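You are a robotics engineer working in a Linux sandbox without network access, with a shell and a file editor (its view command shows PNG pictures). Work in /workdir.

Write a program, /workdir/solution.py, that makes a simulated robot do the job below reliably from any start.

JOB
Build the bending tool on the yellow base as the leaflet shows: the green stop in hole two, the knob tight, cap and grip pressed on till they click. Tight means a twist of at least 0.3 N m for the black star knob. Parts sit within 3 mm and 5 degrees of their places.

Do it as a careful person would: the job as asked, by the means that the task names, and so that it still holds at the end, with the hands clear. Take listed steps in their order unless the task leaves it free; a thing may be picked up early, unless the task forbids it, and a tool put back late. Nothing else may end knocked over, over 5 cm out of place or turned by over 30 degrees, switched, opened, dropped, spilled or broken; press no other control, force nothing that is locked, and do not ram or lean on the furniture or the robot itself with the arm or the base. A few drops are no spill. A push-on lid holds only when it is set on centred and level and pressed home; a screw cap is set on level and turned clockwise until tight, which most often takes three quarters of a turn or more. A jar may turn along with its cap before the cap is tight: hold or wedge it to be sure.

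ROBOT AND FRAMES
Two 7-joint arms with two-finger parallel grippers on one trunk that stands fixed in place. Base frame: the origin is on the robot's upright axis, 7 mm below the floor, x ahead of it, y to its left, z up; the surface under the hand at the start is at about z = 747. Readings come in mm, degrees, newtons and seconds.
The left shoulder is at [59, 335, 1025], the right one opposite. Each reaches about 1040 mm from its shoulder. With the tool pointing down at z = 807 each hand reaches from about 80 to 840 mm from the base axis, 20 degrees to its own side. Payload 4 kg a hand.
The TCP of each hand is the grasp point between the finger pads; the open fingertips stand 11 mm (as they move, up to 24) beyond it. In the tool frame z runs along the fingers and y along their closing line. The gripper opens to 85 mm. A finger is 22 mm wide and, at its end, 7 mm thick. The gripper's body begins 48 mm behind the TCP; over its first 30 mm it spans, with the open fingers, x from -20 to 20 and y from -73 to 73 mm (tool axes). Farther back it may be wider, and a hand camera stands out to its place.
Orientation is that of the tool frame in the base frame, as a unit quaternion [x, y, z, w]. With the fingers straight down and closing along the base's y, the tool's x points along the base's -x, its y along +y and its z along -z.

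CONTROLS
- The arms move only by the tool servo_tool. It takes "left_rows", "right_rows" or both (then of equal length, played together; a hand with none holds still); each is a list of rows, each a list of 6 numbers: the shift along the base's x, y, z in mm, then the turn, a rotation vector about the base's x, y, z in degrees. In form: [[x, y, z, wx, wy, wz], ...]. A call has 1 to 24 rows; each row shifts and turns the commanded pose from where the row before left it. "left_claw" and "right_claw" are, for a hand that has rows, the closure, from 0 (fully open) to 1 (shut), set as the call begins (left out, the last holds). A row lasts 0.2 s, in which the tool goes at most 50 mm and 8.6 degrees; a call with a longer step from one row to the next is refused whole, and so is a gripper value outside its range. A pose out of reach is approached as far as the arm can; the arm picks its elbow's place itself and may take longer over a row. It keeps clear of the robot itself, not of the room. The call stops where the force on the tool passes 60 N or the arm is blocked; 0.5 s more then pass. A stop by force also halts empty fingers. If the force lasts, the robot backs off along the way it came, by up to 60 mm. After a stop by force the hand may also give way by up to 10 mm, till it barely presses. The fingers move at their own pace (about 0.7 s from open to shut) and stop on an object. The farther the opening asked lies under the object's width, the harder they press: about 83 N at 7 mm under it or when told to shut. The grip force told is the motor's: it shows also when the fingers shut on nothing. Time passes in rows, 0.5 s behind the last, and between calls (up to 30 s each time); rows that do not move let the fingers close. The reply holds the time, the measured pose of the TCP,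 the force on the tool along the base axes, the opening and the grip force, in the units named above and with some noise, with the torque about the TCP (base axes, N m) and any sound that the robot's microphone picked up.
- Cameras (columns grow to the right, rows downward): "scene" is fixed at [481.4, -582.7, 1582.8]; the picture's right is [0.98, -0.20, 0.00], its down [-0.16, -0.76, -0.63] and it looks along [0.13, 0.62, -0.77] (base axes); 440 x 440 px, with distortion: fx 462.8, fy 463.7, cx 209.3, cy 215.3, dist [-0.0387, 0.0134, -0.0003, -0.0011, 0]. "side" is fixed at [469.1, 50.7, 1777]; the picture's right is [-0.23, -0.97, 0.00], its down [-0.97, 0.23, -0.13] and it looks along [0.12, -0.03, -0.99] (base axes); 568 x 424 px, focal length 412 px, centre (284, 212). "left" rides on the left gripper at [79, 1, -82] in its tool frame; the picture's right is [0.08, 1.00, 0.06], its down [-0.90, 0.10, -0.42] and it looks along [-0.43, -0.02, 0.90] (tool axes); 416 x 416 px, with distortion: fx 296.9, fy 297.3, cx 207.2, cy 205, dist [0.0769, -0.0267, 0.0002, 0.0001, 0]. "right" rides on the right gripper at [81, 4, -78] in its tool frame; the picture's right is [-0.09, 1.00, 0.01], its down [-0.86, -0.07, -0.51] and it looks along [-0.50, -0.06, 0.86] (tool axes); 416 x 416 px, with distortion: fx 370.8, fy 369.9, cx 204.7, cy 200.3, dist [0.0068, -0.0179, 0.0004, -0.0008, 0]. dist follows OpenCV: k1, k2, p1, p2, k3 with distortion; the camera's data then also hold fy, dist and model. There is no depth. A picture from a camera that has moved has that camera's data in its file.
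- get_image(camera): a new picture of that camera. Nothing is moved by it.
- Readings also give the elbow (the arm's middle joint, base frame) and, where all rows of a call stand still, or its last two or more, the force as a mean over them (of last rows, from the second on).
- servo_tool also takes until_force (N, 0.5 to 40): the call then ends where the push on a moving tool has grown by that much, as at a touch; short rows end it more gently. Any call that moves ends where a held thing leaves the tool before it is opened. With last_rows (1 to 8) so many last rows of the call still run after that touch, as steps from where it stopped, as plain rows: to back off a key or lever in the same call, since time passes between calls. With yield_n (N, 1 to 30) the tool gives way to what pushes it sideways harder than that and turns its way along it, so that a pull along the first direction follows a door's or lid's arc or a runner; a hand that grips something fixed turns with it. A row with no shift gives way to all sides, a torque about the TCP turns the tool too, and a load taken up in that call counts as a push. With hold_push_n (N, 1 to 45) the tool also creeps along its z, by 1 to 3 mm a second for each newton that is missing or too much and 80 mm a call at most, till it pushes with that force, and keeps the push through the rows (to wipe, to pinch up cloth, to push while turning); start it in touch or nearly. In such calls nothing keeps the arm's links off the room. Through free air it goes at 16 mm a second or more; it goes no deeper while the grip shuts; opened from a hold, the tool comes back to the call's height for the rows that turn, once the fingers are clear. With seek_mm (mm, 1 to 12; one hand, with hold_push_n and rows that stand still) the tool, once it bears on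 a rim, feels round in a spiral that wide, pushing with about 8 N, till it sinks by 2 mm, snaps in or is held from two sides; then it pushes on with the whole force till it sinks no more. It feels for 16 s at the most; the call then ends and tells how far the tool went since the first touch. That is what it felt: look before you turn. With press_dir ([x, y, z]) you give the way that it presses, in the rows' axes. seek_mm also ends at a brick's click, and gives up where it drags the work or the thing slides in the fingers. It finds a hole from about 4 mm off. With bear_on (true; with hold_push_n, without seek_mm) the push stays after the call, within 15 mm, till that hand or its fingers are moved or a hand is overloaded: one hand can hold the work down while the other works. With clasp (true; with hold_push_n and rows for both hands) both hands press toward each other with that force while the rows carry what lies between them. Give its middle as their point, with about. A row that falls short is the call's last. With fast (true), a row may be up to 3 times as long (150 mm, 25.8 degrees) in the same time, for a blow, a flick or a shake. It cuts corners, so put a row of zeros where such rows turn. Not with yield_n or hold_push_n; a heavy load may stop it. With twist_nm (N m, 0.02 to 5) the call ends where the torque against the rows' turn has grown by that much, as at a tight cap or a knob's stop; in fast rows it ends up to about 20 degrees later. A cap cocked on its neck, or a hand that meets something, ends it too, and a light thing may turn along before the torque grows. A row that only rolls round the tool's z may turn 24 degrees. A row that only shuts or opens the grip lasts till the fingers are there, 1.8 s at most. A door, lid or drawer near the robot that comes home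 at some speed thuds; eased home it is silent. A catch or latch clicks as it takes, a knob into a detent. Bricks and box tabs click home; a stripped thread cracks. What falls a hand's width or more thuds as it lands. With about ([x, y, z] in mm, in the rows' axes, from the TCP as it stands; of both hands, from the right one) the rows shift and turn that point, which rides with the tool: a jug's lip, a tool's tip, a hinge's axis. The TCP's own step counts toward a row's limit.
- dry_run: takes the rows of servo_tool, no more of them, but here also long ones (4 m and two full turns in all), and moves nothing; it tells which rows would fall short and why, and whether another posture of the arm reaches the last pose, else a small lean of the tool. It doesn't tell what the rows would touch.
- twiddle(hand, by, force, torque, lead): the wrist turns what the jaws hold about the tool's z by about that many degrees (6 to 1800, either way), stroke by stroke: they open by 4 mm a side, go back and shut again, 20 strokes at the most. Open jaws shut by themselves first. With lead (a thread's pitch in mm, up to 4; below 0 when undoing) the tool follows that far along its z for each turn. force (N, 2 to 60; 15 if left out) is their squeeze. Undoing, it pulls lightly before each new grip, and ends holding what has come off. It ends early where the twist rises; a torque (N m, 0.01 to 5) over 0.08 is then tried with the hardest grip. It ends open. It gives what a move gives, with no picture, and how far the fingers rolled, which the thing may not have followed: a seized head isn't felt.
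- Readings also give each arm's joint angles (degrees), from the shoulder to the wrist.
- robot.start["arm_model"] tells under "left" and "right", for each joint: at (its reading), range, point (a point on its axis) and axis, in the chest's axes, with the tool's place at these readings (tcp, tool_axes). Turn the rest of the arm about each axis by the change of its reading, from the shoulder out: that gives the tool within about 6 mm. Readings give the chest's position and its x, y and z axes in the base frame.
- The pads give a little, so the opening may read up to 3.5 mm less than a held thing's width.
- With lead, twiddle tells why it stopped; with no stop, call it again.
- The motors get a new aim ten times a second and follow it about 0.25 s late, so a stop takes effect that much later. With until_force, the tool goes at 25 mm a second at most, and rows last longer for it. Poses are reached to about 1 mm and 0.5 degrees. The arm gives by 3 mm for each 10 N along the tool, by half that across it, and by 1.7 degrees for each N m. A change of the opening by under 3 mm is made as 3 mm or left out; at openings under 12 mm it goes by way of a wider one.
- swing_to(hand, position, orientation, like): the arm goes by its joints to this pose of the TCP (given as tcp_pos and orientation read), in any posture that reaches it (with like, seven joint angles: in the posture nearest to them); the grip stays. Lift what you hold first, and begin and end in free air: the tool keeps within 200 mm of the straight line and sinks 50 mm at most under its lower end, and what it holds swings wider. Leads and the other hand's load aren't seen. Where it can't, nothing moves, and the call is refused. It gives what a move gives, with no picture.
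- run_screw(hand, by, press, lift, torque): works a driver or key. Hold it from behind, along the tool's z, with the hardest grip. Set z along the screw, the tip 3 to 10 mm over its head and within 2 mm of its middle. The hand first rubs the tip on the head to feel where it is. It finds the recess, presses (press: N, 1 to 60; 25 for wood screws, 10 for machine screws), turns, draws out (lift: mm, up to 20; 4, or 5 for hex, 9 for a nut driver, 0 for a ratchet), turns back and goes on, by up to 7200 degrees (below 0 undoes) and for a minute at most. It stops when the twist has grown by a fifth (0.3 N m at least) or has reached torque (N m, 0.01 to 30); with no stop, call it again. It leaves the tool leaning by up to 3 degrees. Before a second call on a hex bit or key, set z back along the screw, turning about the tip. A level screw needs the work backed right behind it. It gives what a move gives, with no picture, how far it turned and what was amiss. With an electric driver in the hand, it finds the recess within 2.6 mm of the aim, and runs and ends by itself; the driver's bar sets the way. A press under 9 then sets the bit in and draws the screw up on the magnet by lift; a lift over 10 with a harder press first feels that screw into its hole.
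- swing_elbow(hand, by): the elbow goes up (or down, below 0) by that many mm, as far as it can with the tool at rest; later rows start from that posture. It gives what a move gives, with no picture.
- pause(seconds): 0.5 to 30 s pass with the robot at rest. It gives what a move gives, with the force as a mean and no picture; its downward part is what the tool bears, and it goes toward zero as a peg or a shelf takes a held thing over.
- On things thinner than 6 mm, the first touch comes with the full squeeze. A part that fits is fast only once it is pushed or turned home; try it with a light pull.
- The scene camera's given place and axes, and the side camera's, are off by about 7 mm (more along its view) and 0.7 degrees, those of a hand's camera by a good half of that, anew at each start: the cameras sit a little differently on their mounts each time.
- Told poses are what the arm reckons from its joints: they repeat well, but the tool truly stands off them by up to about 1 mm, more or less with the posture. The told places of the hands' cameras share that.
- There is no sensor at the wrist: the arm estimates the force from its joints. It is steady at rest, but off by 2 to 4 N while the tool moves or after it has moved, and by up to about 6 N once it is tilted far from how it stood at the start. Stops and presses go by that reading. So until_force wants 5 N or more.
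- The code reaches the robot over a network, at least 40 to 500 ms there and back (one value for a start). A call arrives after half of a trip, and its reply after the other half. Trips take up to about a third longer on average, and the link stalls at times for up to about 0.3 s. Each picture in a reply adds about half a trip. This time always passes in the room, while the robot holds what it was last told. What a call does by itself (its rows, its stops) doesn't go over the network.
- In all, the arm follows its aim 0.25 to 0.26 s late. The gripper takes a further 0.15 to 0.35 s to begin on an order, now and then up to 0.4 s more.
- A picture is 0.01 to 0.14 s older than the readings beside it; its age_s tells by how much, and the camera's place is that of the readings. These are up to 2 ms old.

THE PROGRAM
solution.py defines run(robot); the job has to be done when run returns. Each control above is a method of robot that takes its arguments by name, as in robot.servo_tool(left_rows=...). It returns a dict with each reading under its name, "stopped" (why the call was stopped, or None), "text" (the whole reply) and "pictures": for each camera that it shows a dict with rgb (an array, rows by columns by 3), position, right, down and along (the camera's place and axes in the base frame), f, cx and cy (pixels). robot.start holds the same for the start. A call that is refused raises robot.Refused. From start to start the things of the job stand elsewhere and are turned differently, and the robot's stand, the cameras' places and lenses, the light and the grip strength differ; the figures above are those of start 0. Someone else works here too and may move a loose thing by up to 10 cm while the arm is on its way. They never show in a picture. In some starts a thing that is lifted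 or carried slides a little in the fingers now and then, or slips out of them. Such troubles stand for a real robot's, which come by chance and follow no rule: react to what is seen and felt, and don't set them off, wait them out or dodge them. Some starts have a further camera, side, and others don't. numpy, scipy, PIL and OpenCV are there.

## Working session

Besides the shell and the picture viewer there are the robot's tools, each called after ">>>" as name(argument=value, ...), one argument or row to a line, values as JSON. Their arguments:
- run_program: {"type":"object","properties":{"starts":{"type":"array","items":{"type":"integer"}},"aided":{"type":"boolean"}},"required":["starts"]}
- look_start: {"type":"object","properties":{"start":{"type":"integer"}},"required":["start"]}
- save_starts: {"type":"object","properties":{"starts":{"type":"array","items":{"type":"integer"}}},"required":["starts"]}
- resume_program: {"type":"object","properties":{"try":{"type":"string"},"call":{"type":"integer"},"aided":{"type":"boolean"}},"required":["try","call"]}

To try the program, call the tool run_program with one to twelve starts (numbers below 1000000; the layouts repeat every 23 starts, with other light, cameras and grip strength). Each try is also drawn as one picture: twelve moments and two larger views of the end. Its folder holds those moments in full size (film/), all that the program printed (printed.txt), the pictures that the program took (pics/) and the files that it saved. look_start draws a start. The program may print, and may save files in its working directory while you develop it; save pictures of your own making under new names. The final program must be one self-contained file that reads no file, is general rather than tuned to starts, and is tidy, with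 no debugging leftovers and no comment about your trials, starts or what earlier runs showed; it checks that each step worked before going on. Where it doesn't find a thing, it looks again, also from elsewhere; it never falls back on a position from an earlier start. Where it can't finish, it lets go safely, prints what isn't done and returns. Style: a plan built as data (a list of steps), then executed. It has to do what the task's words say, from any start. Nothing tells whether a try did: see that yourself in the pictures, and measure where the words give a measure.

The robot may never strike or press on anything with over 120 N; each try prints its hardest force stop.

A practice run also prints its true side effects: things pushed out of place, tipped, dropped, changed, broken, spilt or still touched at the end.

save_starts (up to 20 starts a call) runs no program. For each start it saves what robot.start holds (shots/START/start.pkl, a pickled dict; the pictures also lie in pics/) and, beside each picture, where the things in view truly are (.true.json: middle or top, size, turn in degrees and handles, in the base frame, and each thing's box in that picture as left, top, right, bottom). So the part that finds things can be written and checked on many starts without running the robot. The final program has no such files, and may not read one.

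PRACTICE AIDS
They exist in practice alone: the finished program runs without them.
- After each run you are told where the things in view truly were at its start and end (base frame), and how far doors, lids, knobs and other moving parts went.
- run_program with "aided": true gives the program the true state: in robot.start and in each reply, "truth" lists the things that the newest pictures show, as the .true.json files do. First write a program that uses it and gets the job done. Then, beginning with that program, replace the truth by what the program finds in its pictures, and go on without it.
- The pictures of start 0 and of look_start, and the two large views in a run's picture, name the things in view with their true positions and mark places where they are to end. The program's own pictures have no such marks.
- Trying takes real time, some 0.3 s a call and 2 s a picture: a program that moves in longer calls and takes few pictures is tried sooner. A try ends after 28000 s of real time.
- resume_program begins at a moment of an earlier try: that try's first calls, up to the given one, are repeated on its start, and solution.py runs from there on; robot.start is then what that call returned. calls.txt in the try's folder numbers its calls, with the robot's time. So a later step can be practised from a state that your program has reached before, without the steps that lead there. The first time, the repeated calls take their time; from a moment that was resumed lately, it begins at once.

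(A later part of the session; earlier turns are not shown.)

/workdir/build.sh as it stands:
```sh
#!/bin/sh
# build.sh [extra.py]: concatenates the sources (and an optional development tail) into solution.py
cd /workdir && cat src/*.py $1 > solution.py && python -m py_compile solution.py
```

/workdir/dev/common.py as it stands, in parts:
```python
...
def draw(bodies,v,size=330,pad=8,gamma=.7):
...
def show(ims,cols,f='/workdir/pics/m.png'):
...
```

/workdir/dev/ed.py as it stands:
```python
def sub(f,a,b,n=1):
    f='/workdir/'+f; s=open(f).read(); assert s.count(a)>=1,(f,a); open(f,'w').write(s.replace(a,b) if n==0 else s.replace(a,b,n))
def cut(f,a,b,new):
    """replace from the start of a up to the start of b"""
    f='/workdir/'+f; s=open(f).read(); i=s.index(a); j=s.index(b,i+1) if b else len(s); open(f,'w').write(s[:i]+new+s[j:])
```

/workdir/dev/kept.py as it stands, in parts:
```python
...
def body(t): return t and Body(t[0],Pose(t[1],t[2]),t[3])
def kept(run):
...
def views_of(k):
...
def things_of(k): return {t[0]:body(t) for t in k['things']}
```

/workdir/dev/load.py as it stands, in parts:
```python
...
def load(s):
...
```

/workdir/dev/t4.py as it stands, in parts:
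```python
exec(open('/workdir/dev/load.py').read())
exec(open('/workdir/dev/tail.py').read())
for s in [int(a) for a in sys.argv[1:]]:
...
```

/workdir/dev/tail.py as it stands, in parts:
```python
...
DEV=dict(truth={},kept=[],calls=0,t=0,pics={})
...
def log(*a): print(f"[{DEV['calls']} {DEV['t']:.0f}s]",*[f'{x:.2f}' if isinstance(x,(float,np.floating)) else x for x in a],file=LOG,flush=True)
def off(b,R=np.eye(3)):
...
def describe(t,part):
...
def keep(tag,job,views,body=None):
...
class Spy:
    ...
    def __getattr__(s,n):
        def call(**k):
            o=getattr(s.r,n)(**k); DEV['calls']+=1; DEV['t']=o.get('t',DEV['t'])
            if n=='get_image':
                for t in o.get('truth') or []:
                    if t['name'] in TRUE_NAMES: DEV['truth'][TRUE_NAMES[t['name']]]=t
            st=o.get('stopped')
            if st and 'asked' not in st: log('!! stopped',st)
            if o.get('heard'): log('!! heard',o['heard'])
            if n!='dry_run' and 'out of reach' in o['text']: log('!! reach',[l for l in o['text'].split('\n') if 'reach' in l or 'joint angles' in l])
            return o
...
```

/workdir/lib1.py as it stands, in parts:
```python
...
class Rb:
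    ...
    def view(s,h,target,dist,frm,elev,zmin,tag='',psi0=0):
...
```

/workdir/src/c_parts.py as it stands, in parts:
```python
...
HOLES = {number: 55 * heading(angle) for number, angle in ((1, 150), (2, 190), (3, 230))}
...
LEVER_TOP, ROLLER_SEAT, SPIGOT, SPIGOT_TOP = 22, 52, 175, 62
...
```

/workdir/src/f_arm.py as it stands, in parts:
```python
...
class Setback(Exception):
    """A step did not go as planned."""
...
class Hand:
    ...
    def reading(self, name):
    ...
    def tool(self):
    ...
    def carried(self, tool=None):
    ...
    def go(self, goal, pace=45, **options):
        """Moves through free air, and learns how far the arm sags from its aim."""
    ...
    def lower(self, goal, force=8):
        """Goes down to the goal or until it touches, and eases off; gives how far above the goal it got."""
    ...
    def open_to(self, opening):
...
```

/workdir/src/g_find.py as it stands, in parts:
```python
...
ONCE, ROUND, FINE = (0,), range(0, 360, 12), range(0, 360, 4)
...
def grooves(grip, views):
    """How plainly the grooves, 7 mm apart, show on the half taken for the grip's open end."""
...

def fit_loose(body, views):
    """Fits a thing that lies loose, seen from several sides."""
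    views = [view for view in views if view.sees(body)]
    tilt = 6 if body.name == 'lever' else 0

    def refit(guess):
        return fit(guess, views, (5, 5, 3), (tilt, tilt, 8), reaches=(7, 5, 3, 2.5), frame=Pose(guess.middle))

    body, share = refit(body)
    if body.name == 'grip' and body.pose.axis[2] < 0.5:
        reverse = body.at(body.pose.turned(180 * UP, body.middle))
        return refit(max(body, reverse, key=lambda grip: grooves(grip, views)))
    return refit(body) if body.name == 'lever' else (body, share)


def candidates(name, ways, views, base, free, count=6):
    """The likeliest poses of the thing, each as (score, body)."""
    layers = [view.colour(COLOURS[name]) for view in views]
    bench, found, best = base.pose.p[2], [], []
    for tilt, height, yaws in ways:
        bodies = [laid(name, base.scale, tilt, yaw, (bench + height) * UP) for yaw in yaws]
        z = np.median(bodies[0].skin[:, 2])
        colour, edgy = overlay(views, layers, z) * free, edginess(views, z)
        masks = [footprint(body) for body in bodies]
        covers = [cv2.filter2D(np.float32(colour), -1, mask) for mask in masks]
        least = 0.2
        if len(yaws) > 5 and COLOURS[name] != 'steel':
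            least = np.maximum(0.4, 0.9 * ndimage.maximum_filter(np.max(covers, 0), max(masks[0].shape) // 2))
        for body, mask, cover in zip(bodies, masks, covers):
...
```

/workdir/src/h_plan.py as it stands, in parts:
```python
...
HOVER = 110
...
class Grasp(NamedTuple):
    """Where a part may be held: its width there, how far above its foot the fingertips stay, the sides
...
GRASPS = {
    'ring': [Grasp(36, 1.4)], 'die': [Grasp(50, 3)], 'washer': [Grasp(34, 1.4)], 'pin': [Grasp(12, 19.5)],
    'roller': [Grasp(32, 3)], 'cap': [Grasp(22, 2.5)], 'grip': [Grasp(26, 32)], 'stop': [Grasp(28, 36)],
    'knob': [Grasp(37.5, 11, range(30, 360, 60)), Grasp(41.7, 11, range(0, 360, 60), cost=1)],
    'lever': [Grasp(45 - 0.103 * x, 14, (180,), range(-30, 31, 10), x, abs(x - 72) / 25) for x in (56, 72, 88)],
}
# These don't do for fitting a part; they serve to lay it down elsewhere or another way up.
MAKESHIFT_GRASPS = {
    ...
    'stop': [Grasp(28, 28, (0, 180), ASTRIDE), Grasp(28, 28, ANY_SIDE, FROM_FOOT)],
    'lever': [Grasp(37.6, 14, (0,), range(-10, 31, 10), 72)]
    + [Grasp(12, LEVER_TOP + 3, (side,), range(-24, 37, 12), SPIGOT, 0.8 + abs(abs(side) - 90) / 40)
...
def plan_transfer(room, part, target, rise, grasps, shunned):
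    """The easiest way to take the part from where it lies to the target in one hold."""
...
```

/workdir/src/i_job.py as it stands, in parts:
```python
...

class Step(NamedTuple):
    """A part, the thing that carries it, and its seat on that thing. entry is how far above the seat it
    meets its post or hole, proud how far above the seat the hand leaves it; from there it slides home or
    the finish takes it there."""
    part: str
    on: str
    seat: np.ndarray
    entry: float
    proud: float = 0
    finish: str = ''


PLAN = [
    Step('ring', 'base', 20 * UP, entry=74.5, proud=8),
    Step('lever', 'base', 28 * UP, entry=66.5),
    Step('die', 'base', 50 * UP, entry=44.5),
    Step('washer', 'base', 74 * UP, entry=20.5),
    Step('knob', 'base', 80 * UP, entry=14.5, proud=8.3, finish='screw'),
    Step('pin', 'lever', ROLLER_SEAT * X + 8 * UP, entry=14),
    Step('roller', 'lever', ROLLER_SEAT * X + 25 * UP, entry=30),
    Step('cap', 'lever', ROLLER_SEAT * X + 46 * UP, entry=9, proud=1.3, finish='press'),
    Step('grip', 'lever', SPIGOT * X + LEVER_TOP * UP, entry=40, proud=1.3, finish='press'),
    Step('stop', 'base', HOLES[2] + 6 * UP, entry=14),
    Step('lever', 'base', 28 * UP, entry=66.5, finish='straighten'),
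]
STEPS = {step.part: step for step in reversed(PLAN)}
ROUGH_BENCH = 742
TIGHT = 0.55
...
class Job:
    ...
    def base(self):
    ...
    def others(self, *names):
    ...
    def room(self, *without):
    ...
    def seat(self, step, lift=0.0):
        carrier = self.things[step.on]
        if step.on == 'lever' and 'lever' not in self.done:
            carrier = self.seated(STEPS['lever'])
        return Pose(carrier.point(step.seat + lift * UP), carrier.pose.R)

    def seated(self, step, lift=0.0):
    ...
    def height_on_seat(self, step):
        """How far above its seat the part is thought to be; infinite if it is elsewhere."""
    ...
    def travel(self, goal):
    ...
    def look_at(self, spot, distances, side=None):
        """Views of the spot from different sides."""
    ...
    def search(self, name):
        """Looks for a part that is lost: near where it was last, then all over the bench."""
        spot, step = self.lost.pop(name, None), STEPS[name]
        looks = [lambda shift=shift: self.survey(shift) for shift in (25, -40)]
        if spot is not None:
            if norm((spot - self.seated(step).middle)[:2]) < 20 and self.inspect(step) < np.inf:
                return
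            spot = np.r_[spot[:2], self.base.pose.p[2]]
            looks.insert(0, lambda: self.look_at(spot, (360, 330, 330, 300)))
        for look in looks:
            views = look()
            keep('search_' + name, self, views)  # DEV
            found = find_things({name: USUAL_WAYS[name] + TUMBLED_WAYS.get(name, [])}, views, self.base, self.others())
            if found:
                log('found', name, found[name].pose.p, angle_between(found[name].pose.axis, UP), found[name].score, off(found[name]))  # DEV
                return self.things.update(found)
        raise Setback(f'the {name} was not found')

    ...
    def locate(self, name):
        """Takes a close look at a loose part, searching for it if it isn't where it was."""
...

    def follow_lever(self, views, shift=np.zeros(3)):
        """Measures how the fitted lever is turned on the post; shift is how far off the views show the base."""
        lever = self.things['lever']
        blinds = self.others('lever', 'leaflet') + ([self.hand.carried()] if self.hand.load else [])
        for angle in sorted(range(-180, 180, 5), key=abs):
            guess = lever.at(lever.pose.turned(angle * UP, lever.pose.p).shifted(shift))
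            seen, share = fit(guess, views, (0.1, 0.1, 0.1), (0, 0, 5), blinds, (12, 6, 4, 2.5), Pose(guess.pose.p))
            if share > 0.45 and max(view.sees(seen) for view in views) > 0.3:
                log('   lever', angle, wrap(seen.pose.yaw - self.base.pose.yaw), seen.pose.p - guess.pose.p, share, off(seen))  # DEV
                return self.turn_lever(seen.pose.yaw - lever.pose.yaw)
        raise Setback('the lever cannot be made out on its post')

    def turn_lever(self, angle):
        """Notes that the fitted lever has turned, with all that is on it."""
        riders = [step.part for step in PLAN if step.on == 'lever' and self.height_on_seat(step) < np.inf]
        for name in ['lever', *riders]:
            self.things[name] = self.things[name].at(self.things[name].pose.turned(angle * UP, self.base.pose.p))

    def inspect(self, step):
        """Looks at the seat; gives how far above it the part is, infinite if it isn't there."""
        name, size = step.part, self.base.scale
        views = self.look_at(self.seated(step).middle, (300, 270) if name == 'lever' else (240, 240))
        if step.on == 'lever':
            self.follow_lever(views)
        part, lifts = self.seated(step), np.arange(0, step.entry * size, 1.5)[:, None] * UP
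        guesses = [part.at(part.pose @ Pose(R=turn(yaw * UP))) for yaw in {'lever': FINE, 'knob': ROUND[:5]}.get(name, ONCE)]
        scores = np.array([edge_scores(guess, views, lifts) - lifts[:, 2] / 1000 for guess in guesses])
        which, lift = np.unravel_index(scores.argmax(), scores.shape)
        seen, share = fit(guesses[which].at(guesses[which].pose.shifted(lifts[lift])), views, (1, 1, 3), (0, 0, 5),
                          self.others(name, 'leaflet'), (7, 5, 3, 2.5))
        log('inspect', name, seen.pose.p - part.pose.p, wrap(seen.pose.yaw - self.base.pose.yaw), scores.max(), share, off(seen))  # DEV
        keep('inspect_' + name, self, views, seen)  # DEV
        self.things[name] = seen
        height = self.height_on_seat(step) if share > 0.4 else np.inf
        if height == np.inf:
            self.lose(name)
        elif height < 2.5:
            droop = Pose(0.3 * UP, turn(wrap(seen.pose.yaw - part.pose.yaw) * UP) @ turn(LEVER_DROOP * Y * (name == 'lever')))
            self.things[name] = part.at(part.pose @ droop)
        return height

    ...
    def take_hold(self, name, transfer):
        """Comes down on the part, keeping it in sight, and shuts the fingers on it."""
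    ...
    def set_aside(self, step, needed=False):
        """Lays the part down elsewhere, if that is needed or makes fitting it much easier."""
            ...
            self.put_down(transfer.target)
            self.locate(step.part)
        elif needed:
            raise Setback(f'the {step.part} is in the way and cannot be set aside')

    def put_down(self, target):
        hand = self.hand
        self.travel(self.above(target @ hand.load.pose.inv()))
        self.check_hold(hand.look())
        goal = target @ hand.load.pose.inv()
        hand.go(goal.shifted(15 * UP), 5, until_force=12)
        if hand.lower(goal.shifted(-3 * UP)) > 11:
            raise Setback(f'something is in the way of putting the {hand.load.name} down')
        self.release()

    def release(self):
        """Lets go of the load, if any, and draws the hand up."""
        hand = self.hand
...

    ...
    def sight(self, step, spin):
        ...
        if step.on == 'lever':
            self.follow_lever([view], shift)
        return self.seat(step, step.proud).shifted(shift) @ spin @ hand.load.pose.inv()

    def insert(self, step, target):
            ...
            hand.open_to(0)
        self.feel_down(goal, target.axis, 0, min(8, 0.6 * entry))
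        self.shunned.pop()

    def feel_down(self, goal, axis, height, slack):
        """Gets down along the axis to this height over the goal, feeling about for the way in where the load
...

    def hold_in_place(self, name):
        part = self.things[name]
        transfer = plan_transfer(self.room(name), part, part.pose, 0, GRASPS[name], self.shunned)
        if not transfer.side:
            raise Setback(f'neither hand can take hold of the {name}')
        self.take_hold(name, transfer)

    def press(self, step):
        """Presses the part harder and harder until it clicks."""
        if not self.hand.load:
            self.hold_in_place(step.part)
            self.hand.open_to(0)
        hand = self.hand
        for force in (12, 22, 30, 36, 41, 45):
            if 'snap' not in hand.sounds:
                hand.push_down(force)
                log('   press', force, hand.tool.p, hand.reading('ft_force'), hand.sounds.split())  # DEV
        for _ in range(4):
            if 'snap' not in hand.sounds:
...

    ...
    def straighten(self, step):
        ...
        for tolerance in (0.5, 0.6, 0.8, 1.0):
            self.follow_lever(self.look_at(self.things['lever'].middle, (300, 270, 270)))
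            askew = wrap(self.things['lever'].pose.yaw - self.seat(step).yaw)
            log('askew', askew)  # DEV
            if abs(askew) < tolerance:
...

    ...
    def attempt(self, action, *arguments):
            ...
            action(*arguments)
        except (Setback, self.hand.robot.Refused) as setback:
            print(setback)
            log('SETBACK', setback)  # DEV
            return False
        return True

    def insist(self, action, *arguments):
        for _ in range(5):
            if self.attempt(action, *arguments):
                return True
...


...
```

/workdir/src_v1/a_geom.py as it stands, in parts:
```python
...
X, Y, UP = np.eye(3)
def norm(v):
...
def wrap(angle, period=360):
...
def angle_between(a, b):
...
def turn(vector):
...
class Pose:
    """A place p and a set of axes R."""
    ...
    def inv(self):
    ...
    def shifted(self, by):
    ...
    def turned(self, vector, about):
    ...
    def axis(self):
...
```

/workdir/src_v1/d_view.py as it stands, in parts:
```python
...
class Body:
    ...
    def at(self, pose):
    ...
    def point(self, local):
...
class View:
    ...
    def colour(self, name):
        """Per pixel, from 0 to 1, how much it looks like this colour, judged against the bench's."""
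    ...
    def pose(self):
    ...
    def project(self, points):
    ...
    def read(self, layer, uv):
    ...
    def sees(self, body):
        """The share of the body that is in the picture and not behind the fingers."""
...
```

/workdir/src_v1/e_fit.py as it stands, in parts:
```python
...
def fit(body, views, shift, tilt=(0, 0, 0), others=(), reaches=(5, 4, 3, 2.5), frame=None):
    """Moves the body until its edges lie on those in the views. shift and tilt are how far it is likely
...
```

```bash
cd /workdir && export OMP_NUM_THREADS=1
cat > /tmp/e.py <<'E'
exec(open('/workdir/dev/ed.py').read())
J='src/i_job.py'
cut(J,'class Step(NamedTuple)','STEPS = ','''class Step(NamedTuple):
    """A part, the thing that carries it, and its seat on that thing. entry is how far above the seat it
    meets its post or hole, lip where the fit gets close, proud where the hand leaves it; from there it
    slides home or the finish takes it there."""
    part: str
    on: str
    seat: np.ndarray
    entry: float
    lip: float
    proud: float = 0
    finish: str = ''


PLAN = [
    Step('ring', 'base', 20 * UP, entry=74.5, lip=54, proud=8),
    Step('lever', 'base', 28 * UP, entry=66.5, lip=46),
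    Step('die', 'base', 50 * UP, entry=44.5, lip=24),
    Step('washer', 'base', 74 * UP, entry=20.5, lip=20.5),
    Step('knob', 'base', 80 * UP, entry=14.5, lip=14.5, proud=8.3, finish='screw'),
    Step('pin', 'lever', ROLLER_SEAT * X + 8 * UP, entry=14, lip=14),
    Step('roller', 'lever', ROLLER_SEAT * X + 25 * UP, entry=30, lip=20.5),
    Step('cap', 'lever', ROLLER_SEAT * X + 46 * UP, entry=9, lip=9, proud=1.3, finish='press'),
    Step('grip', 'lever', SPIGOT * X + LEVER_TOP * UP, entry=40, lip=40, proud=1.3, finish='press'),
    Step('stop', 'base', HOLES[2] + 6 * UP, entry=14, lip=14),
    Step('lever', 'base', 28 * UP, entry=66.5, lip=46, finish='straighten'),
]
''')
sub(J,'''        carrier = self.things[step.on]
        if step.on == 'lever' and 'lever' not in self.done:
            carrier = self.seated(STEPS['lever'])
''','''        carrier = self.things[step.on] if step.on in ('base', *self.done) else self.seated(STEPS[step.on])
''')
sub(J,'''        if spot is not None:
            if norm((spot - self.seated(step).middle)[:2]) < 20 and self.inspect(step) < np.inf:
                return
            spot''','''        if (spot is None or norm((spot - self.seated(step).middle)[:2]) < 40) and self.inspect(step) < np.inf:
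            return
        self.lost.pop(name, None)
        if spot is not None:
            spot''')
cut(J,'    def follow_lever','    def turn_lever','''    def follow_lever(self, views, angle=0, shift=np.zeros(3)):
        """Measures how the fitted lever is turned on the post, from a guess at the angle; shift is how far
        off the views show the base. Tells whether the views show the lever well enough."""
        lever = self.things['lever']
        blinds = self.others('lever', 'leaflet') + ([self.hand.carried()] if self.hand.load else [])
        guess = lever.at(lever.pose.turned(angle * UP, lever.pose.p).shifted(shift))
        seen, share = fit(guess, views, (0.1, 0.1, 0.1), (0, 0, 5), blinds, (12, 6, 4, 2.5), Pose(guess.pose.p))
        plain = share > 0.4 and max(view.sees(seen) for view in views) > 0.3
        log('   lever', angle, wrap(seen.pose.yaw - self.base.pose.yaw), seen.pose.p - guess.pose.p, share, plain, off(seen))  # DEV
        keep('follow', self, views, seen)  # DEV
        if plain:
            self.turn_lever(seen.pose.yaw - lever.pose.yaw)
        return plain

    def measure_lever(self):
        """Looks at the fitted lever; gives how far it is turned from where it should point."""
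        for distances in ((300, 270), (360, 330, 300)):
            views = self.look_at(self.things['lever'].middle, distances)
            if self.follow_lever(views, reddest_turn(self.things['lever'], views)):
                return wrap(self.things['lever'].pose.yaw - self.base.pose.yaw)
        raise Setback('the lever cannot be made out on its post')

''')
sub(J,'''        views = self.look_at(self.seated(step).middle, (300, 270) if name == 'lever' else (240, 240))
        if step.on == 'lever':
            self.follow_lever(views)
''','''        views = self.look_at(self.seated(step).middle, (300, 270) if name == 'lever' else (240, 240))
        if step.on in self.done:
            self.follow_lever(views, reddest_turn(self.things['lever'], views))
''')
sub(J,'''        guesses = [part.at(part.pose @ Pose(R=turn(yaw * UP))) for yaw in {'lever': FINE, 'knob': ROUND[:5]}.get(name, ONCE)]
''','''        yaws, tilt = ROUND[:5] if name == 'knob' else ONCE, 0
        if name == 'lever':
            yaws, tilt = reddest_turn(part, views, lifts[::5]) + np.arange(-3, 3.1, 0.5), 2
        guesses = [part.at(part.pose @ Pose(R=turn(yaw * UP))) for yaw in yaws]
''')
sub(J,"views, (1, 1, 3), (0, 0, 5),","views, (1, 1, 3), (tilt, tilt, 5),")
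cut(J,'    def put_down','    def release','''    def put_down(self, target):
        hand, goal = self.hand, target @ self.hand.load.pose.inv()
        self.travel(goal.shifted(HOVER * UP))
        hand.go(goal.shifted(20 * UP), 5, until_force=12)
        if hand.lower(goal.shifted(-3 * UP)) > 12:
            raise Setback(f'something is in the way of putting the {hand.load.name} down')
        self.release()

''')
sub(J,"self.follow_lever([view], shift)","self.follow_lever([view], 0, shift)")
sub(J,"        self.feel_down(goal, target.axis, 0, min(8, 0.6 * entry))\n","        self.feel_down(goal, target.axis, 0, max(min(8, 0.6 * entry), (step.lip - step.proud - 12) * self.base.scale))\n")
cut(J,'    def hold_in_place','    def press','''    def hold_in_place(self, name):
        """Takes hold of a part that is on the tool."""
        part = self.things[name]
        transfer = plan_transfer(self.room(name), part, part.pose, 0, HUB_GRASPS if name == 'lever' else GRASPS[name], self.shunned)
        if not transfer.side:
            raise Setback(f'neither hand can take hold of the {name}')
        log('in place', name, describe(transfer, part))  # DEV
        self.take_hold(name, transfer)

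    def drive_home(self, step):
        """Pushes down a part that has stuck on the way to its seat."""
        height = self.height_on_seat(step) - step.proud
        self.hold_in_place(step.part)
        self.hand.open_to(0)
        short = self.hand.lower(self.hand.aim.shifted(-(height + 5) * UP), force=30)
        log('   drive', height, short - 5, self.hand.reading('ft_force'))  # DEV

''')
sub(J,'''            self.follow_lever(self.look_at(self.things['lever'].middle, (300, 270, 270)))
            askew = wrap(self.things['lever'].pose.yaw - self.seat(step).yaw)
''','''            askew = self.measure_lever()
''')
sub(J,'''        self.locate(step.part)
        if self.height_on_seat(step) > step.proud + 2.5:
            self.set_aside(step)
''','''        if step.on == 'lever':
            self.measure_lever()
        self.locate(step.part)
        height = self.height_on_seat(step)
        if step.proud + 2.5 < height < step.lip - 8:
            self.drive_home(step)
        elif step.proud + 2.5 < height:
            self.set_aside(step)
''')
sub(J,'''        except (Setback, self.hand.robot.Refused) as setback:
            print(setback)
            log('SETBACK', setback)  # DEV
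''','''        except Exception as setback:
            print(setback)
            log('SETBACK', setback, '' if isinstance(setback, Setback) else traceback.format_exc())  # DEV
''')
sub(J,"for _ in range(5):\n            if self.attempt","for _ in range(6):\n            if self.attempt")
H='src/h_plan.py'
sub(H,"""    'lever': [Grasp(45 - 0.103 * x, 14, (180,), range(-30, 31, 10), x, abs(x - 72) / 25) for x in (56, 72, 88)],
}
""","""    # The lever tapers, so the pads bear on it with their edges; these go beside its centre of gravity.
    'lever': [Grasp(36.5 - x / 10, 14, (180,), (lean,), 83 + x + np.clip(lean / 3, -4, 4), abs(x) / 8)
              for x in (0, -6, 6) for lean in range(-30, 31, 10)],
}
HUB_GRASPS = [Grasp(44, 14, (0, 180), range(-30, 31, 10))]
""")
sub(H,"[Grasp(37.6, 14, (0,), range(-10, 31, 10), 72)]","[Grasp(36.5, 14, (0,), range(0, 31, 10), 80)]")
G='src/g_find.py'
sub(G,'''    body, share = refit(body)
    if body.name == 'grip' and body.pose.axis[2] < 0.5:
        reverse = body.at(body.pose.turned(180 * UP, body.middle))
        return refit(max(body, reverse, key=lambda grip: grooves(grip, views)))
    return refit(body) if body.name == 'lever' else (body, share)
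''','''    body, share = refit(body)
    if body.name == 'grip' and body.pose.axis[2] < 0.5:
        reverse = body.at(body.pose.turned(180 * UP, body.middle))
        return refit(max(body, reverse, key=lambda grip: grooves(grip, views)))
    if body.name == 'lever':
        rolled = [body.at(body.pose.turned(roll * body.pose.R[:, 0], body.point(LEVER_TOP * UP))) for roll in (0, -10, 10, -20, 20)]
        return refit(max(map(refit, rolled), key=lambda pair: pair[1])[0])
    return body, share


def reddest_turn(lever, views, shifts=np.zeros((1, 3))):
    """The turn about its hub with which the lever, at any of these shifts, covers most of the red in the views."""
    layers = [view.colour('red') for view in views]

    def redness(angle):
        skin = lever.at(lever.pose.turned(angle * UP, lever.pose.p)).skin[::5] + shifts[:, None]
        return np.max(sum(view.read(layer, view.project(skin)).sum(1) for view, layer in zip(views, layers)))

    return max(range(-180, 180, 2), key=redness)
''')
sub('dev/tail.py',"if st and 'asked' not in st: log('!! stopped',st)","""if st and 'asked' not in st:
                h='left' if 'left hand' in st else 'right'; log('!! stopped',st,*[o.get(h+'_'+n) for n in ('tcp_pos','ft_force','torque','joint angles')])""")
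E
python /tmp/e.py && cat > dev/t8.py <<'E'
exec(open('/workdir/dev/kept.py').read())
import os
ims=[]
for d in sorted(glob.glob('/workdir/runs/'+sys.argv[1])):
    run=os.path.basename(d)
    for k in kept(run):
        if k['tag']=='locate_lever':
            V=views_of(k); b=body(k['body']); t=k['truth']['lever']; t0=time.time()
            n,sh=fit_loose(things_of(k)['lever'],V)
            print(run,k['call'],t['tilt'],f"old {angle_between(b.pose.axis,UP):.1f}",np.round(b.middle-t['centre'],1),f"new {angle_between(n.pose.axis,UP):.1f} roll {np.degrees(n.pose.R[2,1]):.1f}",np.round(n.middle-t['centre'],1),f'{sh:.2f} {time.time()-t0:.1f}s')
            if run[-2:] in('13','t6'): ims+=[draw(n,v,420,15) for v in V]
show(ims,3)
E
python dev/t8.py '025_*'
```

```text
025_start0 179 5 old 4.7 [0.4 0.2 1.2] new 4.7 roll -0.9 [0.4 0.2 1.2] 0.78 0.2s
025_start1 154 5 old 4.9 [ 0.1 -0.3 -0.4] new 4.9 roll 1.2 [ 0.1 -0.3 -0.4] 0.75 0.2s
025_start11 236 0 old 0.5 [-1.1  0.7 -0.3] new 0.5 roll 0.4 [-1.1  0.7 -0.3] 0.73 0.2s
025_start11 271 5 old 4.9 [-1.   0.7  0.1] new 4.9 roll 0.1 [-1.   0.7  0.1] 0.68 0.2s
025_start12 200 16 old 15.7 [0.5 0.3 0.2] new 15.7 roll 14.7 [0.5 0.3 0.2] 0.73 0.2s
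025_start12 271 17 old 16.4 [-0.1  0.6 -0. ] new 16.4 roll 15.5 [-0.1  0.6  0. ] 0.72 0.2s
025_start13 197 6 old 7.0 [-2.3  1.8 -1.9] new 6.5 roll -6.3 [0.3 0.8 0.4] 0.74 0.2s
025_start14 179 0 old 0.9 [-0.1 -0.1  0.7] new 0.9 roll 0.8 [-0.1 -0.1  0.7] 0.73 0.2s
025_start3 203 5 old 4.9 [-0.1  0.6  0.1] new 4.9 roll 1.0 [-0.1  0.6  0.1] 0.75 0.2s
025_start4 186 0 old 0.9 [0.3 0.5 0.1] new 0.9 roll 0.9 [0.3 0.5 0.1] 0.69 0.2s
025_start4 220 5 old 4.8 [-0.7  0.5 -0.8] new 4.8 roll 0.2 [-0.7  0.5 -0.8] 0.71 0.2s
025_start5 195 0 old 1.3 [-0.1 -0.3 -1.1] new 1.3 roll 1.3 [-0.1 -0.4 -1. ] 0.66 0.2s
025_start6 195 1 old 1.5 [-1.4  1.5 -1.5] new 1.5 roll 1.3 [-1.4  1.5 -1.5] 0.67 0.2s
025_start7 193 0 old 1.1 [-0.5  0.1 -0.7] new 1.1 roll 1.1 [-0.5  0.1 -0.7] 0.68 0.2s
025_start7 230 5 old 4.6 [0.6 0.8 0.2] new 4.6 roll 0.1 [0.6 0.8 0.2] 0.76 0.2s
025_start8 193 1 old 1.3 [ 0.3 -0.2 -0.7] new 1.3 roll 1.2 [ 0.3 -0.2 -0.7] 0.72 0.2s
025_start8 233 1 old 2.0 [ 0.3 -0.   0.3] new 2.0 roll 1.2 [ 0.4 -0.   0.3] 0.70 0.2s
025_start8 267 5 old 5.0 [ 0.2  0.6 -0.7] new 5.0 roll 1.1 [ 0.3  0.6 -0.7] 0.68 0.2s
```

View /workdir/pics/m.png

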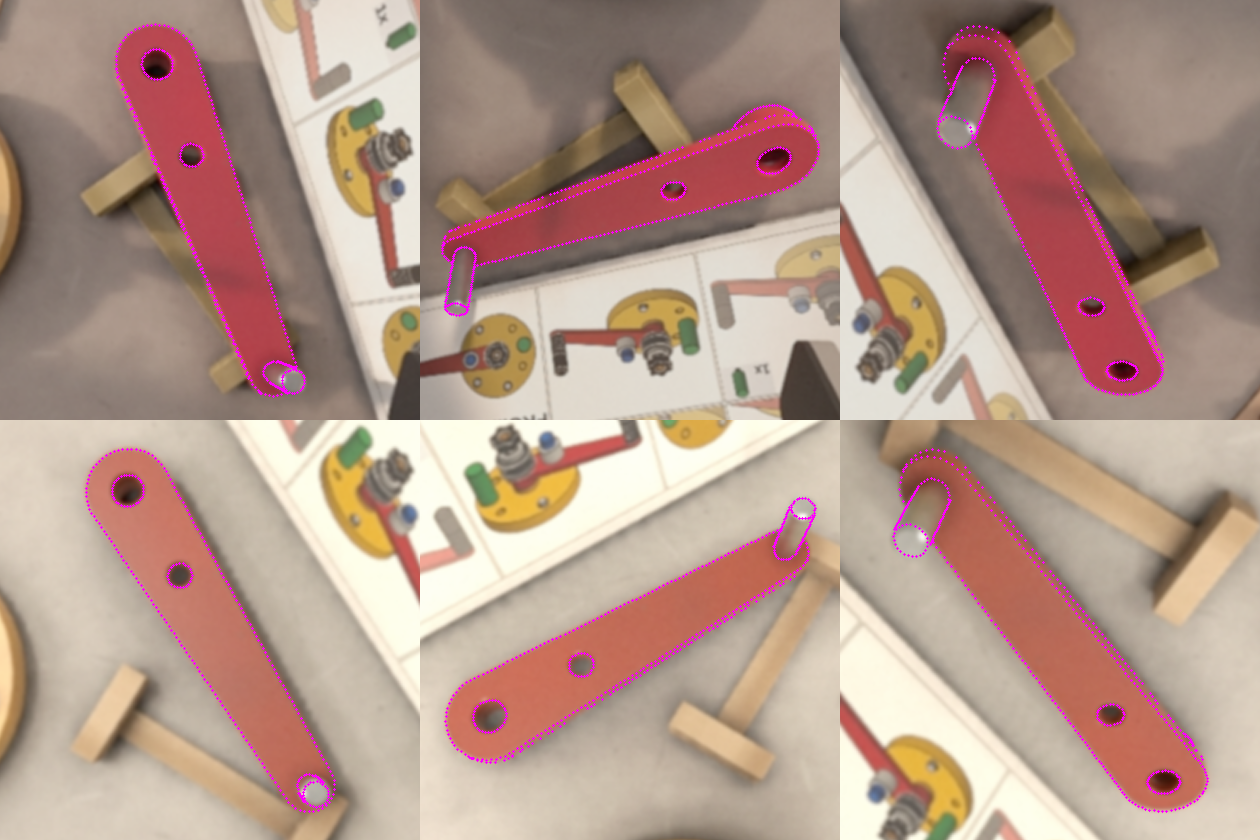

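```bash
cd /workdir && export OMP_NUM_THREADS=1 && cat > /tmp/e.py <<'E'
exec(open('/workdir/dev/ed.py').read())
G='src/g_find.py'
cut(G,'def fit_loose','def reddest_turn','''def fit_loose(body, views):
    """Fits a thing that lies loose, seen from several sides."""
    views = [view for view in views if view.sees(body)]

    def refit(guess, roll=0, pitch=0):
        frame = Pose(guess.middle, turn(guess.pose.yaw * UP))
        return fit(guess, views, (5, 5, 3), (roll, pitch, 8), reaches=(7, 5, 3, 2.5), frame=frame)

    def rolled(angle):
        return body.at(body.pose.turned(angle * body.pose.R[:, 0], body.point(LEVER_TOP * UP)))

    if body.name == 'lever':
        body, _ = refit(body, 6, 6)
        body, _ = max((refit(rolled(angle), 6, 6) for angle in range(-20, 21, 10)), key=lambda pair: pair[1])
        roll = np.degrees(body.pose.R[2, 1])
        return refit(rolled(-roll), 0, 6) if abs(roll) < 2.2 else refit(body, 6, 6)
    body, share = refit(body)
    if body.name == 'grip' and body.pose.axis[2] < 0.5:
        reverse = body.at(body.pose.turned(180 * UP, body.middle))
        return refit(max(body, reverse, key=lambda grip: grooves(grip, views)))
    return body, share


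''')
E
python /tmp/e.py && python dev/t8.py '025_*' | cut -c1-130 && ./build.sh dev/tail.py
```

```text
025_start0 179 5 old 4.7 [0.4 0.2 1.2] new 4.6 roll -0.0 [0.5 0.2 1.2] 0.77 0.2s
025_start1 154 5 old 4.9 [ 0.1 -0.3 -0.4] new 4.7 roll 0.0 [ 0.1 -0.4 -0.2] 0.74 0.2s
025_start11 236 0 old 0.5 [-1.1  0.7 -0.3] new 0.2 roll 0.0 [-1.1  0.7 -0.3] 0.73 0.2s
025_start11 271 5 old 4.9 [-1.   0.7  0.1] new 4.9 roll 0.0 [-1.   0.7  0.1] 0.68 0.2s
025_start12 200 16 old 15.7 [0.5 0.3 0.2] new 15.7 roll 14.7 [0.5 0.3 0.2] 0.73 0.2s
025_start12 271 17 old 16.4 [-0.1  0.6 -0. ] new 16.4 roll 15.5 [-0.1  0.6  0. ] 0.72 0.2s
025_start13 197 6 old 7.0 [-2.3  1.8 -1.9] new 6.5 roll -6.3 [0.3 0.8 0.4] 0.74 0.2s
025_start14 179 0 old 0.9 [-0.1 -0.1  0.7] new 0.1 roll 0.0 [ 0.  -0.   0.7] 0.72 0.2s
025_start3 203 5 old 4.9 [-0.1  0.6  0.1] new 4.8 roll 0.0 [-0.1  0.5  0. ] 0.74 0.2s
025_start4 186 0 old 0.9 [0.3 0.5 0.1] new 0.0 roll 0.0 [0.4 0.5 0.2] 0.68 0.2s
025_start4 220 5 old 4.8 [-0.7  0.5 -0.8] new 4.8 roll 0.0 [-0.6  0.5 -0.8] 0.71 0.2s
025_start5 195 0 old 1.3 [-0.1 -0.3 -1.1] new 0.1 roll 0.0 [ 0.  -0.3 -0.9] 0.64 0.2s
025_start6 195 1 old 1.5 [-1.4  1.5 -1.5] new 1.0 roll 0.0 [-1.3  1.5 -1.1] 0.65 0.2s
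025_start7 193 0 old 1.1 [-0.5  0.1 -0.7] new 0.0 roll 0.0 [-0.4  0.1 -0.4] 0.67 0.2s
025_start7 230 5 old 4.6 [0.6 0.8 0.2] new 4.6 roll 0.0 [0.6 0.8 0.2] 0.76 0.2s
025_start8 193 1 old 1.3 [ 0.3 -0.2 -0.7] new 0.7 roll 0.0 [ 0.4 -0.2 -0.6] 0.71 0.2s
025_start8 233 1 old 2.0 [ 0.3 -0.   0.3] new 1.5 roll 0.0 [ 0.5 -0.1  0.3] 0.68 0.2s
025_start8 267 5 old 5.0 [ 0.2  0.6 -0.7] new 4.8 roll 0.0 [ 0.4  0.5 -0.6] 0.67 0.2s
```

>>> run_program(
  starts=[4,5,6,7,8,13,14],
  aided=true,
)

```text
start 4: the program ran to its end; ended at 1140 s after 637 calls; force stops 0; side effects: none; picture: runs/026_start4/film.png
truly, at the start (base frame, mm): bar stop middle [695.0, 55.0, 772.0], turned -77.0 degrees; thrust ring middle [697.0, 426.0, 746.0], turned 64.0 degrees; bending lever middle [803.0, 174.0, 772.0], turned -80.0 degrees; forming die middle [532.0, -113.0, 751.0], turned 87.0 degrees; thick washer middle [541.0, 383.0, 750.0], turned 109.0 degrees; roller pin middle [596.0, 501.0, 762.0], turned 180.0 degrees; steel roller middle [496.0, 120.0, 749.0], turned 4.0 degrees; black star knob middle [510.0, 286.0, 751.0], turned -35.0 degrees; pin cap middle [645.0, -146.0, 746.0], turned 131.0 degrees; lever grip middle [556.0, 80.0, 752.0], turned 109.0 degrees; pin holder middle [624.0, 390.0, 747.0], turned -85.0 degrees; plain baluster middle [621.0, -289.0, 830.0], turned -73.0 degrees; twisted baluster middle [676.0, -271.0, 830.0], turned -73.0 degrees; plain baluster middle [732.0, -254.0, 830.0], turned -73.0 degrees; bar stand middle [676.0, -271.0, 754.0], turned -73.0 degrees
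truly, at the end (base frame, mm): bar stop middle [695.0, 55.0, 772.0], turned -77.0 degrees; thrust ring middle [634.0, 174.0, 762.0], turned -24.0 degrees; bending lever middle [646.0, 93.0, 819.0], turned -82.0 degrees; forming die middle [532.0, -113.0, 751.0], turned 87.0 degrees; thick washer middle [541.0, 383.0, 750.0], turned 109.0 degrees; roller pin middle [596.0, 501.0, 762.0], turned 180.0 degrees; steel roller middle [496.0, 120.0, 749.0], turned 4.0 degrees; black star knob middle [510.0, 286.0, 751.0], turned -35.0 degrees; pin cap middle [645.0, -146.0, 746.0], turned 131.0 degrees; lever grip middle [528.0, 7.0, 752.0], turned -126.0 degrees; head rail middle [664.0, -556.0, 757.0], turned -82.0 degrees; rail rest middle [664.0, -556.0, 746.0], turned -82.0 degrees; plain baluster middle [621.0, -289.0, 830.0], turned -73.0 degrees; pin holder middle [624.0, 390.0, 747.0], turned -85.0 degrees; twisted baluster middle [676.0, -271.0, 830.0], turned -73.0 degrees
the grip is no longer where it was
the lever does not sit on its seat
the lever does not sit on its seat
the lever does not sit on its seat
the lever was not found
the lever was not found
Not done: fit the lever, fit the die, fit the washer, screw the knob, fit the pin, fit the roller, press the cap, press the grip, fit the stop, straighten the lever

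start 5: the program ran to its end; ended at 1141 s after 546 calls; force stops 0; side effects: none; picture: runs/026_start5/film.png
truly, at the start (base frame, mm): bar stop middle [696.0, 325.0, 775.0], turned 94.0 degrees; thrust ring middle [625.0, 279.0, 752.0], turned -127.0 degrees; bending lever middle [831.0, -26.0, 776.0], turned -81.0 degrees; forming die middle [646.0, -104.0, 752.0], turned 116.0 degrees; thick washer middle [445.0, 248.0, 751.0], turned 110.0 degrees; roller pin middle [492.0, 19.0, 764.0], turned -28.0 degrees; steel roller middle [720.0, 173.0, 750.0], turned -117.0 degrees; black star knob middle [736.0, -91.0, 752.0], turned -80.0 degrees; pin cap middle [688.0, -212.0, 747.0], turned -148.0 degrees; lever grip middle [465.0, -149.0, 753.0], turned 63.0 degrees; pin holder middle [535.0, 264.0, 748.0], turned -80.0 degrees; plain baluster middle [719.0, -365.0, 830.0], turned -101.0 degrees
truly, at the end (base frame, mm): bar stop middle [696.0, 325.0, 775.0], turned 94.0 degrees; thrust ring middle [647.0, 33.0, 764.0], turned -174.0 degrees; bending lever middle [657.0, -53.0, 828.0], turned -84.0 degrees; forming die middle [575.0, -216.0, 752.0], turned 59.0 degrees; thick washer middle [445.0, 248.0, 751.0], turned 110.0 degrees; roller pin middle [492.0, 19.0, 764.0], turned -28.0 degrees; steel roller middle [720.0, 173.0, 750.0], turned -117.0 degrees; black star knob middle [736.0, -91.0, 752.0], turned -80.0 degrees; pin cap middle [688.0, -212.0, 747.0], turned -148.0 degrees; lever grip middle [465.0, -149.0, 753.0], turned 63.0 degrees; head rail middle [610.0, -604.0, 757.0], turned -61.0 degrees; rail rest middle [610.0, -604.0, 747.0], turned -61.0 degrees; plain baluster middle [719.0, -365.0, 830.0], turned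 -101.0 degrees; pin holder middle [535.0, 264.0, 748.0], turned -80.0 degrees
the lever does not sit on its seat
the lever does not sit on its seat
the lever does not sit on its seat
the lever does not sit on its seat
the lever does not sit on its seat
the lever does not sit on its seat
Not done: fit the lever, fit the die, fit the washer, screw the knob, fit the pin, fit the roller, press the cap, press the grip, fit the stop, straighten the lever

start 6: the program ran to its end; ended at 1917 s after 1015 calls; force stops 0; side effects: none; picture: runs/026_start6/film.png
truly, at the start (base frame, mm): bar stop middle [590.0, -99.0, 772.0], turned -142.0 degrees; thrust ring middle [679.0, 322.0, 746.0], turned -75.0 degrees; bending lever middle [787.0, -15.0, 771.0], turned -86.0 degrees; forming die middle [511.0, 70.0, 751.0], turned 150.0 degrees; thick washer middle [558.0, 202.0, 750.0], turned 134.0 degrees; roller pin middle [621.0, 233.0, 765.0], turned 29.0 degrees; steel roller middle [645.0, -291.0, 749.0], turned -66.0 degrees; black star knob middle [674.0, -129.0, 751.0], turned -162.0 degrees; pin cap middle [799.0, 330.0, 746.0], turned 80.0 degrees; lever grip middle [411.0, -36.0, 752.0], turned 47.0 degrees; plain baluster middle [661.0, -397.0, 831.0], turned -62.0 degrees; pin holder middle [607.0, 269.0, 748.0], turned -36.0 degrees; twisted baluster middle [712.0, -370.0, 831.0], turned -62.0 degrees
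truly, at the end (base frame, mm): bar stop middle [614.0, 91.0, 777.0], turned 153.0 degrees; thrust ring middle [627.0, 41.0, 762.0], turned -166.0 degrees; bending lever middle [634.0, -38.0, 794.0], turned -85.0 degrees; forming die middle [628.0, 41.0, 798.0], turned 109.0 degrees; thick washer middle [628.0, 41.0, 813.0], turned 27.0 degrees; roller pin middle [632.0, -9.0, 795.0], turned 0.0 degrees; steel roller middle [632.0, -9.0, 800.0], turned -64.0 degrees; black star knob middle [628.0, 41.0, 827.0], turned -25.0 degrees; pin cap middle [632.0, -9.0, 816.0], turned -9.0 degrees; lever grip middle [641.0, -125.0, 818.0], turned 95.0 degrees; head rail middle [553.0, -634.0, 757.0], turned -103.0 degrees; rail rest middle [553.0, -634.0, 746.0], turned -103.0 degrees; plain baluster middle [661.0, -397.0, 831.0], turned -62.0 degrees; twisted baluster middle [712.0, -370.0, 831.0], turned -62.0 degrees
the right hand was stopped (stopped in row 24 (right hand): the arm was blocked; the commanded pose is now the measured one)
the right hand was stopped (stopped in row 24 (right hand): the arm was blocked; the commanded pose is now the measured one)
the lever does not sit on its seat
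the lever does not sit on its seat
the lever does not sit on its seat
The bending tool is built.

start 7: the program ran to its end; ended at 1567 s after 890 calls; force stops 0; side effects: none; picture: runs/026_start7/film.png
truly, at the start (base frame, mm): bar stop middle [487.0, 86.0, 779.0], turned -52.0 degrees; thrust ring middle [764.0, 149.0, 756.0], turned 72.0 degrees; bending lever middle [816.0, -120.0, 780.0], turned -93.0 degrees; forming die middle [508.0, -353.0, 756.0], turned -6.0 degrees; thick washer middle [604.0, 236.0, 755.0], turned 57.0 degrees; roller pin middle [532.0, -82.0, 768.0], turned 31.0 degrees; steel roller middle [514.0, -155.0, 754.0], turned 160.0 degrees; black star knob middle [757.0, -241.0, 756.0], turned 10.0 degrees; pin cap middle [625.0, -223.0, 751.0], turned 70.0 degrees; lever grip middle [810.0, 56.0, 757.0], turned -129.0 degrees; twisted baluster middle [623.0, -515.0, 835.0], turned -53.0 degrees; plain baluster middle [670.0, -481.0, 835.0], turned -53.0 degrees; plain baluster middle [577.0, -550.0, 835.0], turned -53.0 degrees; bar stand middle [623.0, -515.0, 759.0], turned -53.0 degrees
truly, at the end (base frame, mm): bar stop middle [659.0, -16.0, 785.0], turned -23.0 degrees; thrust ring middle [666.0, -72.0, 769.0], turned 56.0 degrees; bending lever middle [660.0, -159.0, 804.0], turned -94.0 degrees; forming die middle [666.0, -72.0, 808.0], turned 26.0 degrees; thick washer middle [665.0, -72.0, 824.0], turned 89.0 degrees; roller pin middle [662.0, -127.0, 805.0], turned 28.0 degrees; steel roller middle [662.0, -127.0, 809.0], turned 145.0 degrees; black star knob middle [666.0, -72.0, 840.0], turned -157.0 degrees; pin cap middle [662.0, -127.0, 828.0], turned -50.0 degrees; lever grip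 middle [654.0, -254.0, 830.0], turned 117.0 degrees; plain baluster middle [577.0, -550.0, 835.0], turned -53.0 degrees; twisted baluster middle [623.0, -515.0, 835.0], turned -53.0 degrees; plain baluster middle [670.0, -481.0, 835.0], turned -53.0 degrees; head rail middle [513.0, -733.0, 763.0], turned -34.0 degrees; bar stand middle [623.0, -515.0, 759.0], turned -53.0 degrees; rail rest middle [513.0, -733.0, 751.0], turned -34.0 degrees
the lever does not sit on its seat
the lever does not sit on its seat
The bending tool is built.

start 8: the program ran to its end; ended at 920 s after 445 calls; force stops 0; side effects: none; picture: runs/026_start8/film.png
truly, at the start (base frame, mm): bar stop middle [499.0, 19.0, 775.0], turned 80.0 degrees; thrust ring middle [785.0, 79.0, 754.0], turned -29.0 degrees; bending lever middle [768.0, -162.0, 776.0], turned -102.0 degrees; forming die middle [755.0, 183.0, 754.0], turned -55.0 degrees; thick washer middle [623.0, 74.0, 753.0], turned 89.0 degrees; roller pin middle [853.0, 182.0, 765.0], turned -150.0 degrees; steel roller middle [529.0, 227.0, 752.0], turned 174.0 degrees; black star knob middle [709.0, -408.0, 754.0], turned 86.0 degrees; pin cap middle [547.0, -238.0, 750.0], turned -157.0 degrees; lever grip middle [669.0, -268.0, 755.0], turned 45.0 degrees; pin holder middle [704.0, 77.0, 751.0], turned -88.0 degrees; plain baluster middle [590.0, -478.0, 834.0], turned -103.0 degrees
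truly, at the end (base frame, mm): bar stop middle [499.0, 19.0, 775.0], turned 80.0 degrees; thrust ring middle [673.0, -122.0, 765.0], turned -35.0 degrees; bending lever middle [667.0, -200.0, 822.0], turned -94.0 degrees; forming die middle [755.0, 183.0, 754.0], turned -55.0 degrees; thick washer middle [623.0, 74.0, 753.0], turned 89.0 degrees; roller pin middle [853.0, 182.0, 765.0], turned -150.0 degrees; steel roller middle [529.0, 227.0, 752.0], turned 174.0 degrees; black star knob middle [709.0, -408.0, 754.0], turned 86.0 degrees; pin cap middle [547.0, -238.0, 750.0], turned -157.0 degrees; lever grip middle [523.0, -318.0, 755.0], turned -150.0 degrees; plain baluster middle [590.0, -478.0, 834.0], turned -103.0 degrees; twisted baluster middle [646.0, -491.0, 834.0], turned -103.0 degrees; plain baluster middle [703.0, -504.0, 834.0], turned -103.0 degrees; bar stand middle [646.0, -491.0, 758.0], turned -103.0 degrees; rail rest middle [535.0, -777.0, 750.0], turned -95.0 degrees
the lever is no longer where it was
the lever does not sit on its seat
the lever does not sit on its seat
the lever does not sit on its seat
the lever does not sit on its seat
the lever does not sit on its seat
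Not done: fit the lever, fit the die, fit the washer, screw the knob, fit the pin, fit the roller, press the cap, press the grip, fit the stop, straighten the lever

start 13: the program ran to its end; ended at 1353 s after 792 calls; force stops 0; side effects: none; picture: runs/026_start13/film.png
truly, at the start (base frame, mm): bar stop middle [436.0, 211.0, 781.0], turned -106.0 degrees; thrust ring middle [740.0, 67.0, 760.0], turned -136.0 degrees; bending lever middle [788.0, -118.0, 782.0], turned -98.0 degrees; forming die middle [513.0, -23.0, 760.0], turned -142.0 degrees; thick washer middle [623.0, 189.0, 759.0], turned 53.0 degrees; roller pin middle [714.0, 330.0, 771.0], turned 115.0 degrees; steel roller middle [403.0, -75.0, 758.0], turned 44.0 degrees; black star knob middle [813.0, 104.0, 760.0], turned -80.0 degrees; pin cap middle [573.0, -205.0, 756.0], turned 56.0 degrees; lever grip middle [636.0, -233.0, 761.0], turned 103.0 degrees; plain baluster middle [500.0, -381.0, 840.0], turned -101.0 degrees; twisted baluster middle [557.0, -393.0, 840.0], turned -101.0 degrees; plain baluster middle [614.0, -404.0, 840.0], turned -101.0 degrees; pin holder middle [682.0, 128.0, 757.0], turned -136.0 degrees
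truly, at the end (base frame, mm): bar stop middle [636.0, 25.0, 787.0], turned -123.0 degrees; thrust ring middle [636.0, -28.0, 772.0], turned -164.0 degrees; bending lever middle [621.0, -107.0, 804.0], turned -101.0 degrees; forming die middle [636.0, -28.0, 809.0], turned -150.0 degrees; thick washer middle [636.0, -28.0, 823.0], turned 130.0 degrees; roller pin middle [626.0, -78.0, 805.0], turned 6.0 degrees; steel roller middle [626.0, -78.0, 810.0], turned 95.0 degrees; black star knob middle [636.0, -28.0, 838.0], turned 92.0 degrees; pin cap middle [626.0, -78.0, 827.0], turned 121.0 degrees; lever grip middle [604.0, -194.0, 829.0], turned 169.0 degrees; plain baluster middle [500.0, -381.0, 840.0], turned -101.0 degrees; plain baluster middle [614.0, -404.0, 840.0], turned -101.0 degrees; head rail middle [426.0, -733.0, 767.0], turned -101.0 degrees; rail rest middle [426.0, -733.0, 756.0], turned -101.0 degrees; bar stand middle [557.0, -393.0, 764.0], turned -101.0 degrees; foot rail middle [608.0, -729.0, 762.0], turned -96.0 degrees
The bending tool is built.

start 14: the program ran to its end; ended at 1009 s after 604 calls; force stops 0; side effects: none; picture: runs/026_start14/film.png
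truly, at the start (base frame, mm): bar stop middle [471.0, 226.0, 767.0], turned 102.0 degrees; thrust ring middle [762.0, 174.0, 744.0], turned -95.0 degrees; bending lever middle [757.0, -77.0, 768.0], turned -96.0 degrees; forming die middle [465.0, 9.0, 744.0], turned 159.0 degrees; thick washer middle [578.0, 163.0, 743.0], turned -87.0 degrees; roller pin middle [727.0, 98.0, 756.0], turned -129.0 degrees; steel roller middle [471.0, -162.0, 742.0], turned 28.0 degrees; black star knob middle [647.0, 289.0, 744.0], turned -179.0 degrees; pin cap middle [415.0, -255.0, 739.0], turned -22.0 degrees; lever grip middle [667.0, -182.0, 745.0], turned -76.0 degrees; plain baluster middle [580.0, -399.0, 823.0], turned -104.0 degrees; twisted baluster middle [636.0, -413.0, 823.0], turned -104.0 degrees; pin holder middle [670.0, 168.0, 741.0], turned -87.0 degrees; plain baluster middle [693.0, -427.0, 823.0], turned -104.0 degrees; bar stand middle [636.0, -413.0, 747.0], turned -104.0 degrees
truly, at the end (base frame, mm): bar stop middle [471.0, 226.0, 767.0], turned 102.0 degrees; thrust ring middle [624.0, -40.0, 757.0], turned 154.0 degrees; bending lever middle [624.0, -128.0, 801.0], turned -90.0 degrees; forming die middle [465.0, 9.0, 744.0], turned 159.0 degrees; thick washer middle [578.0, 163.0, 743.0], turned -87.0 degrees; roller pin middle [727.0, 98.0, 756.0], turned -129.0 degrees; steel roller middle [471.0, -162.0, 742.0], turned 28.0 degrees; black star knob middle [647.0, 289.0, 744.0], turned -179.0 degrees; pin cap middle [415.0, -255.0, 739.0], turned -22.0 degrees; lever grip middle [521.0, -248.0, 745.0], turned -90.0 degrees; plain baluster middle [580.0, -399.0, 823.0], turned -104.0 degrees; twisted baluster middle [636.0, -413.0, 823.0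], turned -104.0 degrees; head rail middle [502.0, -729.0, 750.0], turned -136.0 degrees; rail rest middle [502.0, -728.0, 739.0], turned -136.0 degrees; plain baluster middle [693.0, -427.0, 823.0], turned -104.0 degrees; bar stand middle [636.0, -413.0, 747.0], turned -104.0 degrees
the lever does not sit on its seat
the lever is no longer where it was
the lever was not found
the lever does not sit on its seat
the lever does not sit on its seat
the lever was not found
Not done: fit the lever, fit the die, fit the washer, screw the knob, fit the pin, fit the roller, press the cap, press the grip, fit the stop, straighten the lever
```

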